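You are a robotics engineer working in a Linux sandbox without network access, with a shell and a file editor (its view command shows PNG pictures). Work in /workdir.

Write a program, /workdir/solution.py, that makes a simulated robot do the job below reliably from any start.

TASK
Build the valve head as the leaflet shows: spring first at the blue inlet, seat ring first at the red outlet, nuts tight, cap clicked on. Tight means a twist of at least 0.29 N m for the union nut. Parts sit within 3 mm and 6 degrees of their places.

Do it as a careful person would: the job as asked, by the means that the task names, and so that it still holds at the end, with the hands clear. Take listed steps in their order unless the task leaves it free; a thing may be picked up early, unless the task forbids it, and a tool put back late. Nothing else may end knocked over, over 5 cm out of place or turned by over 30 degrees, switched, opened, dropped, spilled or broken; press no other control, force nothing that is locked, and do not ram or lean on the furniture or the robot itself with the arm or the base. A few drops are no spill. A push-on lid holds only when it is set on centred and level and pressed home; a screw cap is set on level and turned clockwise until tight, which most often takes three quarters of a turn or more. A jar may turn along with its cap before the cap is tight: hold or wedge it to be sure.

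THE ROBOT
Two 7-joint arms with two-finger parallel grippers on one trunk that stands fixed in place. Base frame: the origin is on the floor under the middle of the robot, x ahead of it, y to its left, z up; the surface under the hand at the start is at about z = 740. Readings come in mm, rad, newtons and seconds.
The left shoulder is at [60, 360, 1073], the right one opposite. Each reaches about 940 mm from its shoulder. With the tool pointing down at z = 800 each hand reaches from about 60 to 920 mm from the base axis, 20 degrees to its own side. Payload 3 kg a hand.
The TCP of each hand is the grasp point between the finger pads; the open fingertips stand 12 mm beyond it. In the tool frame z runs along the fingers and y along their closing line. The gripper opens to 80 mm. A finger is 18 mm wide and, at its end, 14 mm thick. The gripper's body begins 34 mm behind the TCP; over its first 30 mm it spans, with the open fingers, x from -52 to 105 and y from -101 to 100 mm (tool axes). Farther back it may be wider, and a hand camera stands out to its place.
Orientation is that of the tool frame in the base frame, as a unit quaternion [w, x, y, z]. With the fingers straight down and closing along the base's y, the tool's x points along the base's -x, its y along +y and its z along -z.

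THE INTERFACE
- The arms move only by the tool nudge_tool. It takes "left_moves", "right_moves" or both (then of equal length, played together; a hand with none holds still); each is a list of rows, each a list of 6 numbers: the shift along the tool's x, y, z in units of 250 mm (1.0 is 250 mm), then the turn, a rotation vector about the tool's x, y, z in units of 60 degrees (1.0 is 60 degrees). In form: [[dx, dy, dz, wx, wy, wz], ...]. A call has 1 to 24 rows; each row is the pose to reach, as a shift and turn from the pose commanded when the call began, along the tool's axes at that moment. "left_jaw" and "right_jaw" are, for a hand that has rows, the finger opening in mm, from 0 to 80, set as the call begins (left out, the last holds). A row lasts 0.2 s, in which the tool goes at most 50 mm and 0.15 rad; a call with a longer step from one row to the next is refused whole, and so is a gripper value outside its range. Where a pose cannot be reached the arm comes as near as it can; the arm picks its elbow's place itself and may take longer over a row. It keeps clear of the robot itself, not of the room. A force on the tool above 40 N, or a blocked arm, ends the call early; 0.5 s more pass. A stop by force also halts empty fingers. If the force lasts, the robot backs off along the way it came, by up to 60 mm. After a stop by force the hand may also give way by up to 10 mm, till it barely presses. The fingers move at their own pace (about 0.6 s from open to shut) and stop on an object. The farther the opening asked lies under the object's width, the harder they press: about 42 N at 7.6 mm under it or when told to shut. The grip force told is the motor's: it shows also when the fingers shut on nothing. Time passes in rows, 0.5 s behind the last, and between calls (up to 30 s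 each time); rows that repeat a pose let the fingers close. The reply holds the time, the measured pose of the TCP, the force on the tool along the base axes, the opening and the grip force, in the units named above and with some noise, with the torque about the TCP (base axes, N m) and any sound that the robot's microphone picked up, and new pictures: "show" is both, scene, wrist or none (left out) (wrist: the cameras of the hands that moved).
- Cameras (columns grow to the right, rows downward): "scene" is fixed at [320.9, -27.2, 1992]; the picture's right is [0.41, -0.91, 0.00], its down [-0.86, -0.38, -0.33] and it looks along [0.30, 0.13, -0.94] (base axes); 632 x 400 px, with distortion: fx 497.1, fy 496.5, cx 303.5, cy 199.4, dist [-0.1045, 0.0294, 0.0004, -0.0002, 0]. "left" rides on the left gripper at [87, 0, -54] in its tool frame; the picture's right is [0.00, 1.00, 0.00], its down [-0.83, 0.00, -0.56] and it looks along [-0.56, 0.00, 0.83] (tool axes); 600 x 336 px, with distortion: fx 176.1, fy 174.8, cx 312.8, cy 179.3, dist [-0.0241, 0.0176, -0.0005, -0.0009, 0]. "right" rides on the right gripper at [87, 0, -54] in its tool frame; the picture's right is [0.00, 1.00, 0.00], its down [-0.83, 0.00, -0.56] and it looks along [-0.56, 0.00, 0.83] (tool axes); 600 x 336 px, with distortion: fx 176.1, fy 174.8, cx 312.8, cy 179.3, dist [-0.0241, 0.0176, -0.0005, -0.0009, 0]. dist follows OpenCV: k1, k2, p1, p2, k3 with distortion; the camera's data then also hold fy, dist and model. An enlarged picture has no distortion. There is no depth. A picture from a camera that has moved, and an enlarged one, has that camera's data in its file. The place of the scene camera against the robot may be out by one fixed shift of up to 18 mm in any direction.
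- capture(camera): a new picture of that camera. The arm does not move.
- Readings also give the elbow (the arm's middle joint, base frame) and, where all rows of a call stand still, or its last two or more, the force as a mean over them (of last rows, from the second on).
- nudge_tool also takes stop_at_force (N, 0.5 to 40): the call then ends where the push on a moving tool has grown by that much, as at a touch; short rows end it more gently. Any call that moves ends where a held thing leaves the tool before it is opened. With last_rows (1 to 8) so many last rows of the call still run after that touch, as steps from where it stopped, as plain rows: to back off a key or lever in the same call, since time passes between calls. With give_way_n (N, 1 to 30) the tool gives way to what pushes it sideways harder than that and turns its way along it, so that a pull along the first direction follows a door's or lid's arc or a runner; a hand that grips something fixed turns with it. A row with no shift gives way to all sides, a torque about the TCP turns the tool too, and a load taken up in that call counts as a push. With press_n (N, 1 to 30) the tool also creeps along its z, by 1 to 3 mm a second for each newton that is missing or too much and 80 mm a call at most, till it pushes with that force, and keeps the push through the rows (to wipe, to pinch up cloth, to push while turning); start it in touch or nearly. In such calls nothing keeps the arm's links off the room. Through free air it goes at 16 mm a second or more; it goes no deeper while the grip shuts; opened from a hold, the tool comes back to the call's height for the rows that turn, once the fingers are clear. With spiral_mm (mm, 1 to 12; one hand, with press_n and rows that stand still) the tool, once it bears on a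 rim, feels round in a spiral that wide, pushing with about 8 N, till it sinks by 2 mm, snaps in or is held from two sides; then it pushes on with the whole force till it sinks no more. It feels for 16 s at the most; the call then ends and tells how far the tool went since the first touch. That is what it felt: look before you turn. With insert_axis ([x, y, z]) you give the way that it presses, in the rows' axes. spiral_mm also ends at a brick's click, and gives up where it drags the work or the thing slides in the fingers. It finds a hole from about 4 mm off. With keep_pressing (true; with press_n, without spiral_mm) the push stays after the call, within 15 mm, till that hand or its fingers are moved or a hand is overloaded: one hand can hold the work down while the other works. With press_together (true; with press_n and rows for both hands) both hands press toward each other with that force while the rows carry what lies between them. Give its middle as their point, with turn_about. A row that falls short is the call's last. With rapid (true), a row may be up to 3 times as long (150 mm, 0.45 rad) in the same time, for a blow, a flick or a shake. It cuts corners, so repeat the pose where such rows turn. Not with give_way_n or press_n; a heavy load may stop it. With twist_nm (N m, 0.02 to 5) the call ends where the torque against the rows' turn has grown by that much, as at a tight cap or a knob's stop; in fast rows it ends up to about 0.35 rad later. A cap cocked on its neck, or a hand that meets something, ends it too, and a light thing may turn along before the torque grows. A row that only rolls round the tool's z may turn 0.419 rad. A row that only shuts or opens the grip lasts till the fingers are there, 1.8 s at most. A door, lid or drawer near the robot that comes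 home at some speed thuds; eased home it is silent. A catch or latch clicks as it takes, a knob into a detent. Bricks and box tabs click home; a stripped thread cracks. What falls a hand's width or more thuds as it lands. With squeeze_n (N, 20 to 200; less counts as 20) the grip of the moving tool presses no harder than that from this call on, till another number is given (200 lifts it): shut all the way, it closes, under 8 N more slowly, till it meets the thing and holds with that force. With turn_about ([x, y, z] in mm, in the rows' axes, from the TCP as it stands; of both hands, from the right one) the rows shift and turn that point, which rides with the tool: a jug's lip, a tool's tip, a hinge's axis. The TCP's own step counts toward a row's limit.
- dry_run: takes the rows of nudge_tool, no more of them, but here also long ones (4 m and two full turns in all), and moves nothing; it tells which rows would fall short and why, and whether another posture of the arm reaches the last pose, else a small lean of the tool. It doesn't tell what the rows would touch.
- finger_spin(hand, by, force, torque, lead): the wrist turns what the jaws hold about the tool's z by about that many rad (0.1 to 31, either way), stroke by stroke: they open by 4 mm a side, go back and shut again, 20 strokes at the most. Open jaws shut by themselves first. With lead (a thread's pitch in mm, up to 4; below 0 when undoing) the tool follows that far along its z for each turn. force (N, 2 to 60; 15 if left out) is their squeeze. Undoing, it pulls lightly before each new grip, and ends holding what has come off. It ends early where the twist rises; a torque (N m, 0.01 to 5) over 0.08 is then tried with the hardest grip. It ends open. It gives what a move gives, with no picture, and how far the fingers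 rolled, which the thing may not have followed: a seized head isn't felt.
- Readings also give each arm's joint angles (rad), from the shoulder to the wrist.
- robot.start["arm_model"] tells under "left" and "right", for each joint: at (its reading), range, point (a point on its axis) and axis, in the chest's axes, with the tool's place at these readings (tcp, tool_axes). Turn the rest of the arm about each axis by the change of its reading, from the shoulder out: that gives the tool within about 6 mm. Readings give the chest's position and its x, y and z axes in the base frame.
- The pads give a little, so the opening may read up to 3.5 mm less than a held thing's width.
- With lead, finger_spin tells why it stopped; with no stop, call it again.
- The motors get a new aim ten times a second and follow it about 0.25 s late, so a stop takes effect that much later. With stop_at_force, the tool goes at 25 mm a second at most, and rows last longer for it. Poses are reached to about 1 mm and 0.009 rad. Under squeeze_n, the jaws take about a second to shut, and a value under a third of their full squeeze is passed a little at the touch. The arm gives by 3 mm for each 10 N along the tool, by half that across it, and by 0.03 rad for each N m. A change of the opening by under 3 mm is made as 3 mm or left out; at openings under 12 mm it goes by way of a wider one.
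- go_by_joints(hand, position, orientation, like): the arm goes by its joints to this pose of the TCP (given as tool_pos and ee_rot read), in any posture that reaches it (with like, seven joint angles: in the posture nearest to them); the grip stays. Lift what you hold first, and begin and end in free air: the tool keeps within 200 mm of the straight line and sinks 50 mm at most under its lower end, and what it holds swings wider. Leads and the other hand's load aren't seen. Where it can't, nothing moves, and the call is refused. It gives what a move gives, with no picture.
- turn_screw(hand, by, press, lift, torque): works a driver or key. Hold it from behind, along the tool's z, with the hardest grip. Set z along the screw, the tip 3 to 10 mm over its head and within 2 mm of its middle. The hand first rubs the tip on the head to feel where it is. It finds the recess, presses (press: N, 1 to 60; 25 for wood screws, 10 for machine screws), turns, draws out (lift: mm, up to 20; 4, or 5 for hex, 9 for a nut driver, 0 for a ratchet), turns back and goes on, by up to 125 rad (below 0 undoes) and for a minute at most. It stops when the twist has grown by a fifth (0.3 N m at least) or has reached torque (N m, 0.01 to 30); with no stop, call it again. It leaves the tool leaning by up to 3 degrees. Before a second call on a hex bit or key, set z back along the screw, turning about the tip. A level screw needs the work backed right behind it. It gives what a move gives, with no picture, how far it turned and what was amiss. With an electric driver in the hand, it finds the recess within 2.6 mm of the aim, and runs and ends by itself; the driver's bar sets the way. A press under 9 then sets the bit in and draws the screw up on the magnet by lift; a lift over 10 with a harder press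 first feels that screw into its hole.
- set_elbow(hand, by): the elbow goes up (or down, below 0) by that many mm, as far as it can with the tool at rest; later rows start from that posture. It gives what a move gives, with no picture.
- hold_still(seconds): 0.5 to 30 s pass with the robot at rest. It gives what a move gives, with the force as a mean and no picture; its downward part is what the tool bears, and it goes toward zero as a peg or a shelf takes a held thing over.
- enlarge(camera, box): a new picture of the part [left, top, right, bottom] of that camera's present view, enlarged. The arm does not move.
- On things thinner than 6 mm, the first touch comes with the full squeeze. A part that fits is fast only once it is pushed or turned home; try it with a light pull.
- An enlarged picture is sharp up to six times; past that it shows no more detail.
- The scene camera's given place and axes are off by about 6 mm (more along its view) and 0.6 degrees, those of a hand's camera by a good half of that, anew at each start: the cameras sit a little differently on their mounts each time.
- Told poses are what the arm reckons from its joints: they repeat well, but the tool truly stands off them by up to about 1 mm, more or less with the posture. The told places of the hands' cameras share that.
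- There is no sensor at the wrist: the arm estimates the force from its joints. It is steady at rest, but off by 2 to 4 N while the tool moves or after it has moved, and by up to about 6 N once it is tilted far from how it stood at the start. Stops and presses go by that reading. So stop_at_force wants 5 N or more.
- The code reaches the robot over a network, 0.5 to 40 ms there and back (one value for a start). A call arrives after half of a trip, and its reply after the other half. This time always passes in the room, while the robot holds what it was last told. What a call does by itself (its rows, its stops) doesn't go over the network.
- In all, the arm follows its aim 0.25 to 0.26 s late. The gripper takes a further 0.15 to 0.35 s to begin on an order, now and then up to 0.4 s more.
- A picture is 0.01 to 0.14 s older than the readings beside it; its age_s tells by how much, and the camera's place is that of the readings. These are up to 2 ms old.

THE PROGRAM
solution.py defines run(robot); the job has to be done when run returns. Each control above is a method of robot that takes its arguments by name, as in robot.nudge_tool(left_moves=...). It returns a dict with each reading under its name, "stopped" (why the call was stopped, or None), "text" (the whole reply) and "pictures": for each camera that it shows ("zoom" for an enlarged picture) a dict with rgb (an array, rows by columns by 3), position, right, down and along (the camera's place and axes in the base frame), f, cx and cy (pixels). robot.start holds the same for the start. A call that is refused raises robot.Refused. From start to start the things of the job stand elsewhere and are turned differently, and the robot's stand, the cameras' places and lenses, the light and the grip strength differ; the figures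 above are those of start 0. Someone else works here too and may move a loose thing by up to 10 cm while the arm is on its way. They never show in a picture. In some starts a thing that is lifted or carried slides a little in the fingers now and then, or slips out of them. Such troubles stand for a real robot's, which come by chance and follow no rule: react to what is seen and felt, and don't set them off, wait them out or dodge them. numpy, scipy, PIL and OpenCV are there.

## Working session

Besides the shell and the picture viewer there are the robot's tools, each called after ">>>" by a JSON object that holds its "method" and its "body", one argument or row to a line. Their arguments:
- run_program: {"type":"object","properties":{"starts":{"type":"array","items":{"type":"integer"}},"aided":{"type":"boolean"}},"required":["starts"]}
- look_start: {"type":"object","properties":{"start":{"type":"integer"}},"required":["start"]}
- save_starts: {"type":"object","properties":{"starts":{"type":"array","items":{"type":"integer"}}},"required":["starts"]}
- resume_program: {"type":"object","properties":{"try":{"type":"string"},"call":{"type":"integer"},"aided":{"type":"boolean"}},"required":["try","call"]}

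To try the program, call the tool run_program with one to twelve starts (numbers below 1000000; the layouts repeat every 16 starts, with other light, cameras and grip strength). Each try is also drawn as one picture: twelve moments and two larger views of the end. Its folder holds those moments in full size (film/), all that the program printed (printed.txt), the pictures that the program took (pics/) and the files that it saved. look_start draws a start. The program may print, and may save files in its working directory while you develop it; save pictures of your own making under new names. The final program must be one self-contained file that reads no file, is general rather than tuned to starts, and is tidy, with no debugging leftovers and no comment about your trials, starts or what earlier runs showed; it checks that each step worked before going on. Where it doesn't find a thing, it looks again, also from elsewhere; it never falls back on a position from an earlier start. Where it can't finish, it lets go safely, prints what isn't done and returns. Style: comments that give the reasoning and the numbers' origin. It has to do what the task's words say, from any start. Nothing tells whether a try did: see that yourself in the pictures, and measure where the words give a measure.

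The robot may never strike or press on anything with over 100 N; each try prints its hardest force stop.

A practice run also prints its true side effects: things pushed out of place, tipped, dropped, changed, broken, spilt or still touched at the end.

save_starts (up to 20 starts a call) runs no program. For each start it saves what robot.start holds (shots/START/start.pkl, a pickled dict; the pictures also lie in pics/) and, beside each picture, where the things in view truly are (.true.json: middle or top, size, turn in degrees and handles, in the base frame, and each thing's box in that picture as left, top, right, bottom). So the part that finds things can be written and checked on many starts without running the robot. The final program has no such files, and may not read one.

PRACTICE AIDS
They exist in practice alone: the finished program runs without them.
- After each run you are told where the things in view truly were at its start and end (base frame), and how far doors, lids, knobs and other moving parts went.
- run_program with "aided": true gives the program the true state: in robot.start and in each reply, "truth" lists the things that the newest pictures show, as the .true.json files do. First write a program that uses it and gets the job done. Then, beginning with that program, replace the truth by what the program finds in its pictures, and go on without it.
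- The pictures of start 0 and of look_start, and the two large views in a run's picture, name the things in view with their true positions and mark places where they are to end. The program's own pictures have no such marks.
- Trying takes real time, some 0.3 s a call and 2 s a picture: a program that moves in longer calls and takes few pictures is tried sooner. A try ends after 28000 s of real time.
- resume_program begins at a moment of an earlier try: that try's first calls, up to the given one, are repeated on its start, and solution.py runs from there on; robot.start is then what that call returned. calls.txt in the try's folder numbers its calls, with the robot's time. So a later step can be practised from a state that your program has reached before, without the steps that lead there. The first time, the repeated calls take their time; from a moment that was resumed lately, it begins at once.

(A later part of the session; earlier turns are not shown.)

View /workdir/runs/023_start3/shots.jpg

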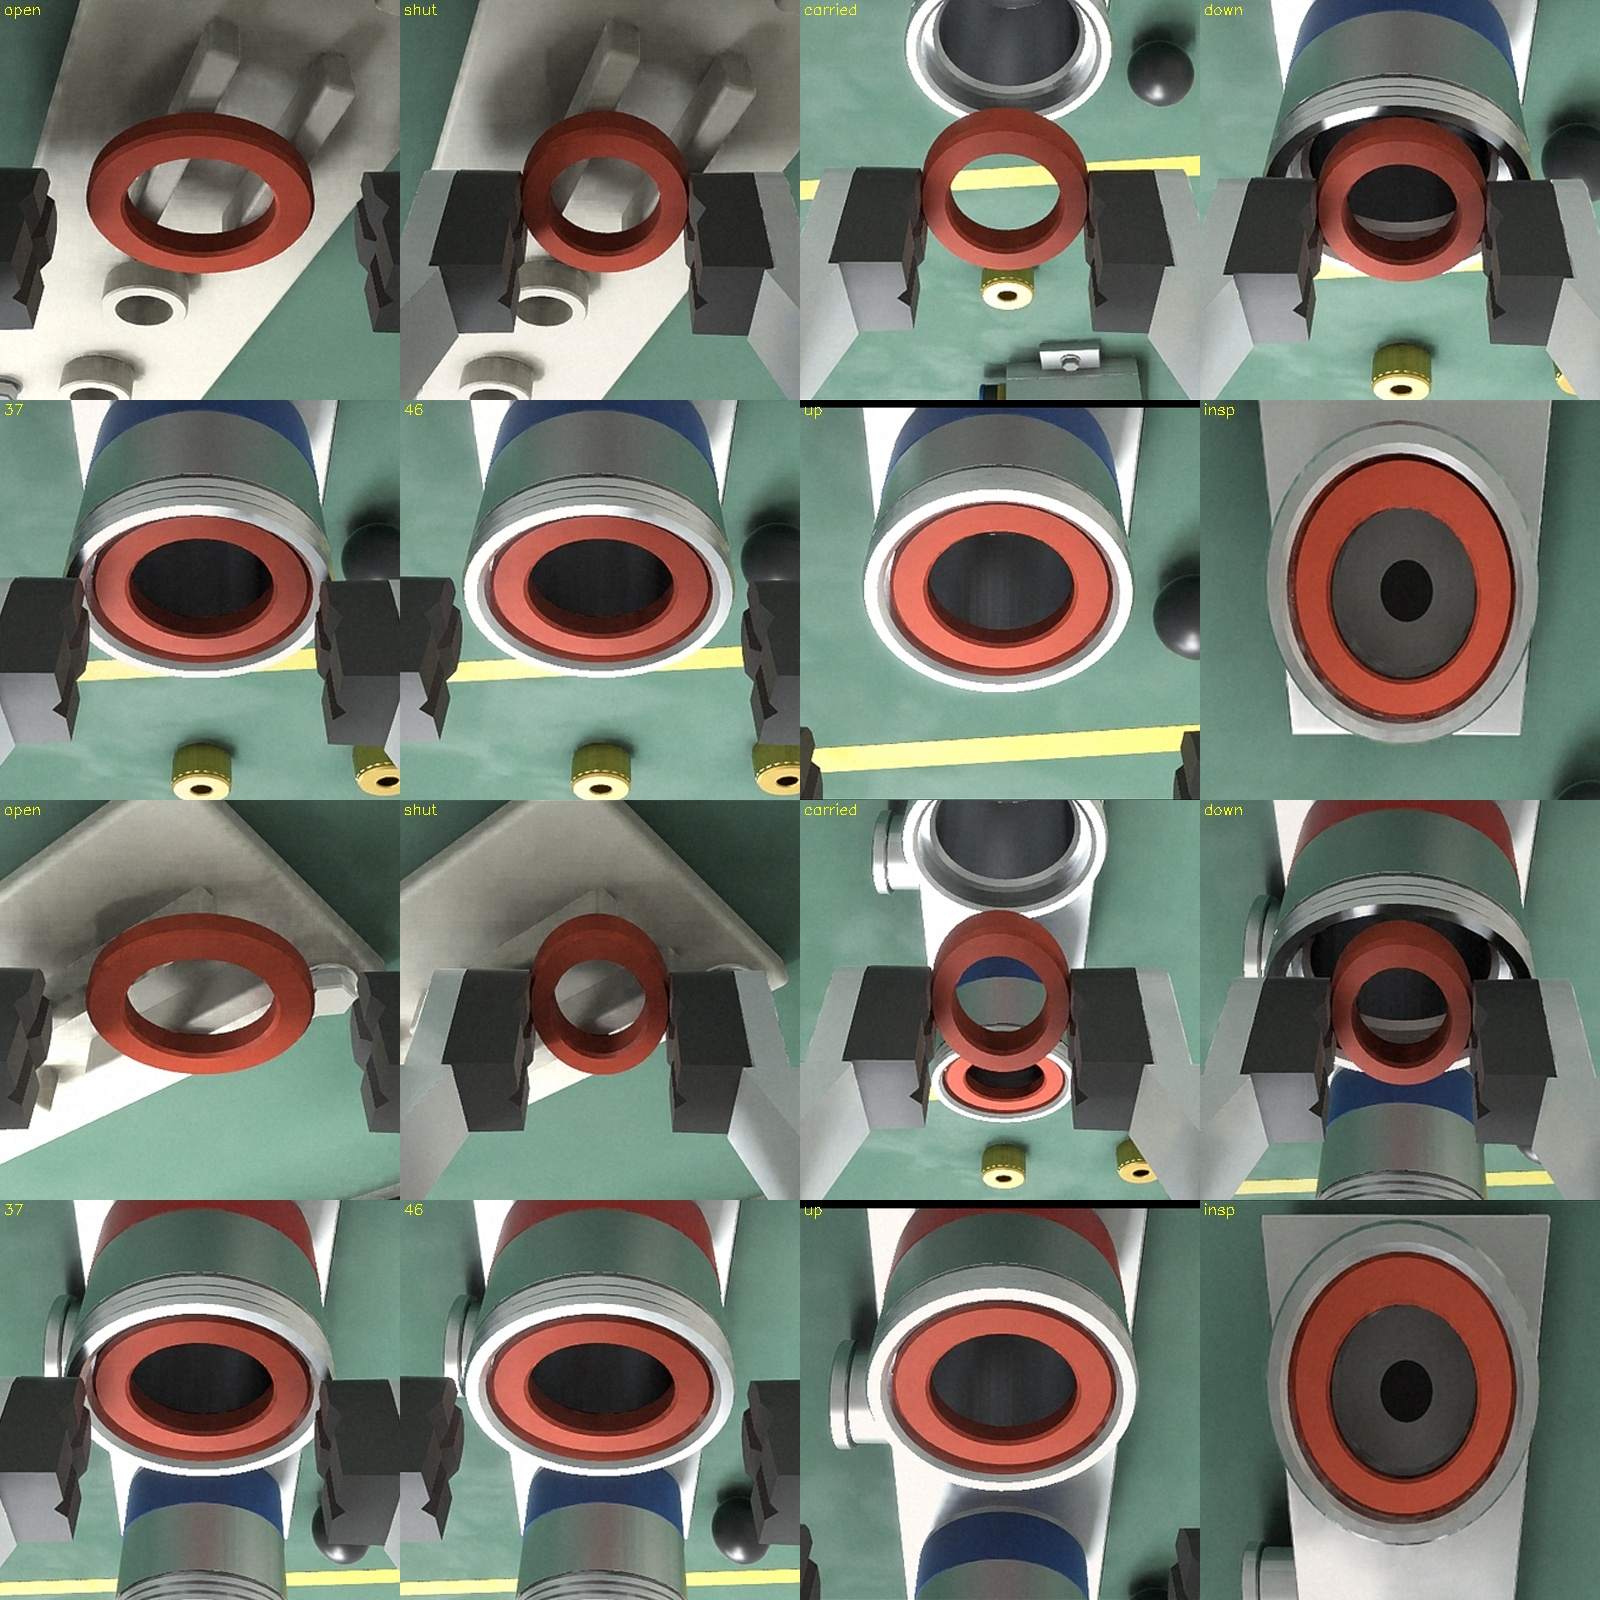

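```bash
cd /workdir && for s in 2 3; do grep "close_on\]\|check_load\]\|^  load\|align\]" runs/020_start$s/log.txt | cut -c3-130 | head -52 | sed 's/ at \[[^]]*\]//'; echo; done
```

```text
fit#29 [close_on] spring tilt 0.0 score 0.55 col 0.89 | err [1.6, -0.8, -0.7] tilt 0
load [-1.4, -0.42, 12.79] gap 28.2
fit#30 [check_load] spring tilt 2.8 score 0.55 col 1.00 | err [0.1, -2.1, -0.3] tilt 1
load [-1.17, 0.86, 13.09] False
fit#31 [check_load] spring tilt 2.9 score 0.56 col 1.00 | err [-0.0, -1.8, -0.1] tilt 1
load [-1.08, 0.32, 13.2] True
fit#33 [close_on] spring tilt 0.0 score 0.56 col 0.91 | err [-0.4, -1.6, -0.7] tilt 0
load [-0.61, 0.02, 12.4] gap 28.2
fit#34 [check_load] spring tilt 1.8 score 0.55 col 1.00 | err [-0.2, -2.1, -0.5] tilt 1
load [-0.38, 0.49, 12.71] True
fit#35 [align] port tilt 0.0 score 0.72 col 1.00 
fit#36 [check_load] spring tilt 1.7 score 0.55 col 1.00 | err [0.4, -1.8, -0.7] tilt 1
load [-0.34, 0.54, 12.75] True
fit#39 [close_on] seat ring tilt 0.0 score 0.79 col 0.57 | err [-0.1, -0.5, -0.2] tilt 0
load [-0.2, 0.37, 14.1] gap 28.8
fit#40 [check_load] seat ring tilt 0.4 score 0.66 col 0.05 | err [0.0, -1.0, -0.7] tilt 0
load [0.02, 0.42, 14.38] True
fit#41 [align] port tilt 0.0 score 0.79 col 1.00 
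fit#42 [check_load] seat ring tilt 0.4 score 0.72 col 0.00 | err [-0.2, -0.4, 0.1] tilt 0
load [-0.26, 0.22, 14.03] True
fit#46 [close_on] ball tilt 0.0 score 0.94 col 0.58 | err [0.5, -0.5, -0.2] tilt 1
load [-0.36, -0.2, 7.9] gap 20.8
fit#47 [check_load] ball tilt 0.2 score 0.91 col 0.92 | err [0.1, -1.3, -0.6] tilt 1
load [-0.33, 0.15, 7.94] True
fit#48 [align] port tilt 0.0 score 0.73 col 1.00 
fit#49 [check_load] ball tilt 0.2 score 0.91 col 1.00 | err [-0.3, -1.5, -0.3] tilt 1
load [-0.44, 0.07, 7.8] True
fit#52 [close_on] ball tilt 0.0 score 0.94 col 0.67 | err [-0.3, -0.2, -0.2] tilt 1
load [0.04, -0.4, 8.0] gap 20.5
fit#53 [check_load] ball tilt 0.2 score 0.94 col 0.89 | err [0.3, -0.1, -0.4] tilt 2
load [0.2, 0.32, 8.23] True
fit#54 [align] port tilt 0.0 score 0.80 col 0.00 
fit#55 [check_load] ball tilt 0.2 score 0.93 col 1.00 | err [0.7, -0.6, 0.6] tilt 2
load [-0.14, 0.22, 7.77] True
fit#58 [close_on] seat ring tilt 0.0 score 0.83 col 0.57 | err [0.6, 0.1, -0.2] tilt 0
load [-0.54, 0.16, 14.7] gap 28.8
fit#59 [check_load] seat ring tilt 0.3 score 0.66 col 0.29 | err [0.5, -0.9, -0.3] tilt 0
load [-0.52, 0.28, 14.73] True
fit#60 [align] port tilt 0.0 score 0.71 col 0.00 
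fit#61 [check_load] seat ring tilt 0.8 score 0.62 col 0.37 | err [0.1, -0.6, -0.1] tilt 0
load [-0.74, 0.49, 14.45] True
fit#64 [close_on] spring tilt 0.0 score 0.58 col 0.99 | err [0.7, -2.1, -0.7] tilt 0
load [-0.67, 0.15, 12.0] gap 28.8
fit#65 [check_load] spring tilt 5.5 score 0.53 col 0.86 | err [-0.7, -2.0, -0.8] tilt 0
load [-0.7, 0.53, 11.95] False
fit#66 [check_load] spring tilt 6.0 score 0.52 col 0.84 | err [-0.1, -2.0, -0.4] tilt 0
load [-0.65, 0.11, 12.03] False
fit#68 [close_on] spring tilt 0.0 score 0.54 col 0.99 | err [-0.2, -2.7, -0.7] tilt 0
load [-1.29, -0.0, 12.29] gap 28.8
fit#69 [check_load] spring tilt 5.6 score 0.51 col 0.78 | err [-0.9, -2.1, -0.1] tilt 0
load [-1.26, 0.32, 12.32] False
fit#70 [check_load] spring tilt 2.0 score 0.52 col 1.00 | err [-0.7, -2.2, -0.2] tilt 0

fit#29 [close_on] spring tilt 0.0 score 0.55 col 0.96 | err [1.1, -0.5, 0.0] tilt 0
load [0.26, -0.53, 12.2] gap 28.1
fit#30 [check_load] spring tilt 1.7 score 0.57 col 0.99 | err [0.7, -1.2, 0.8] tilt 0
load [0.15, 0.51, 12.06] False
fit#31 [check_load] spring tilt 1.6 score 0.55 col 1.00 | err [-0.0, -1.2, -0.1] tilt 0
load [0.26, 0.32, 12.2] True
fit#33 [close_on] spring tilt 0.0 score 0.53 col 0.95 | err [-0.2, -0.8, -0.0] tilt 1
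load [-0.69, 0.08, 12.6] gap 28.1
fit#34 [check_load] spring tilt 1.8 score 0.52 col 0.95 | err [0.7, -1.5, 0.5] tilt 1
load [-0.76, 0.39, 12.52] True
fit#35 [align] port tilt 0.0 score 0.80 col 1.00 
fit#36 [check_load] spring tilt 0.9 score 0.56 col 1.00 | err [0.0, -1.3, -0.1] tilt 0
load [-0.72, 0.26, 12.57] True
fit#39 [close_on] seat ring tilt 0.0 score 0.76 col 0.60 | err [0.5, -0.7, 0.5] tilt 0
load [-0.41, 0.35, 14.2] gap 28.9
fit#40 [check_load] seat ring tilt 0.7 score 0.77 col 0.44 | err [0.8, -0.2, 0.2] tilt 0
load [-0.51, 0.21, 14.07] True
fit#41 [align] port tilt 0.0 score 0.74 col 1.00 
fit#42 [check_load] seat ring tilt 1.1 score 0.71 col 0.45 | err [0.1, -0.7, 0.4] tilt 0
load [-0.33, 0.09, 14.31] True
fit#46 [close_on] ball tilt 0.0 score 0.90 col 0.67 | err [1.2, -0.2, 0.5] tilt 1
load [0.15, -0.45, 8.3] gap 20.5
fit#47 [check_load] ball tilt 0.4 score 0.87 col 0.83 | err [0.4, -0.1, 0.1] tilt 1
load [0.5, 0.17, 8.8] True
fit#48 [align] port tilt 0.0 score 0.80 col 1.00 
fit#49 [check_load] ball tilt 0.2 score 0.91 col 0.88 | err [-0.0, -0.7, -0.3] tilt 1
load [0.21, 0.37, 8.4] True
fit#52 [close_on] ball tilt 0.0 score 0.90 col 0.55 | err [0.8, -0.2, 0.5] tilt 1
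load [1.0, 0.34, 7.4] gap 20.5
fit#53 [check_load] ball tilt 0.3 score 0.91 col 0.97 | err [0.8, 0.4, 0.6] tilt 1
load [0.72, 0.24, 7.0] True
fit#54 [align] port tilt 0.0 score 0.75 col 0.00 
fit#55 [check_load] ball tilt 0.3 score 0.95 col 0.97 | err [0.4, -0.3, 0.3] tilt 1
load [0.79, 0.31, 7.1] True
fit#58 [close_on] seat ring tilt 0.0 score 0.66 col 0.60 | err [0.2, -1.4, -0.5] tilt 0
load [-1.13, 0.43, 14.39] gap 28.1
fit#59 [check_load] seat ring tilt 1.6 score 0.66 col 0.25 | err [-0.0, -1.4, 0.0] tilt 0
load [-1.39, 0.28, 14.06] True
fit#60 [align] port tilt 0.0 score 0.81 col 0.00 
fit#61 [check_load] seat ring tilt 2.1 score 0.65 col 0.26 | err [0.6, -1.7, -0.1] tilt 0
load [-1.45, 0.09, 13.97] True
fit#64 [close_on] spring tilt 0.0 score 0.58 col 0.95 | err [0.7, -1.4, -0.0] tilt 0
load [0.05, 0.19, 11.9] gap 28.1
fit#65 [check_load] spring tilt 0.3 score 0.57 col 0.94 | err [0.3, -1.8, 0.9] tilt 0
load [-0.3, 0.49, 11.44] True
fit#66 [align] port tilt 0.0 score 0.76 col 0.00 
fit#67 [check_load] spring tilt 0.5 score 0.59 col 1.00 | err [0.5, -1.2, -0.3] tilt 0
load [0.02, 0.4, 11.86] True
fit#72 [close_on] gasket tilt 0.8 score 0.74 col 1.00 | err [1.0, -0.3, 0.1] tilt 0
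load [-0.86, -13.25, 11.0] gap 8.4
fit#73 [check_load] gasket tilt 3.0 score 0.68 col 1.00 | err [0.6, -0.5, -0.0] tilt 0
load [-0.37, -12.68, 11.65] True
```

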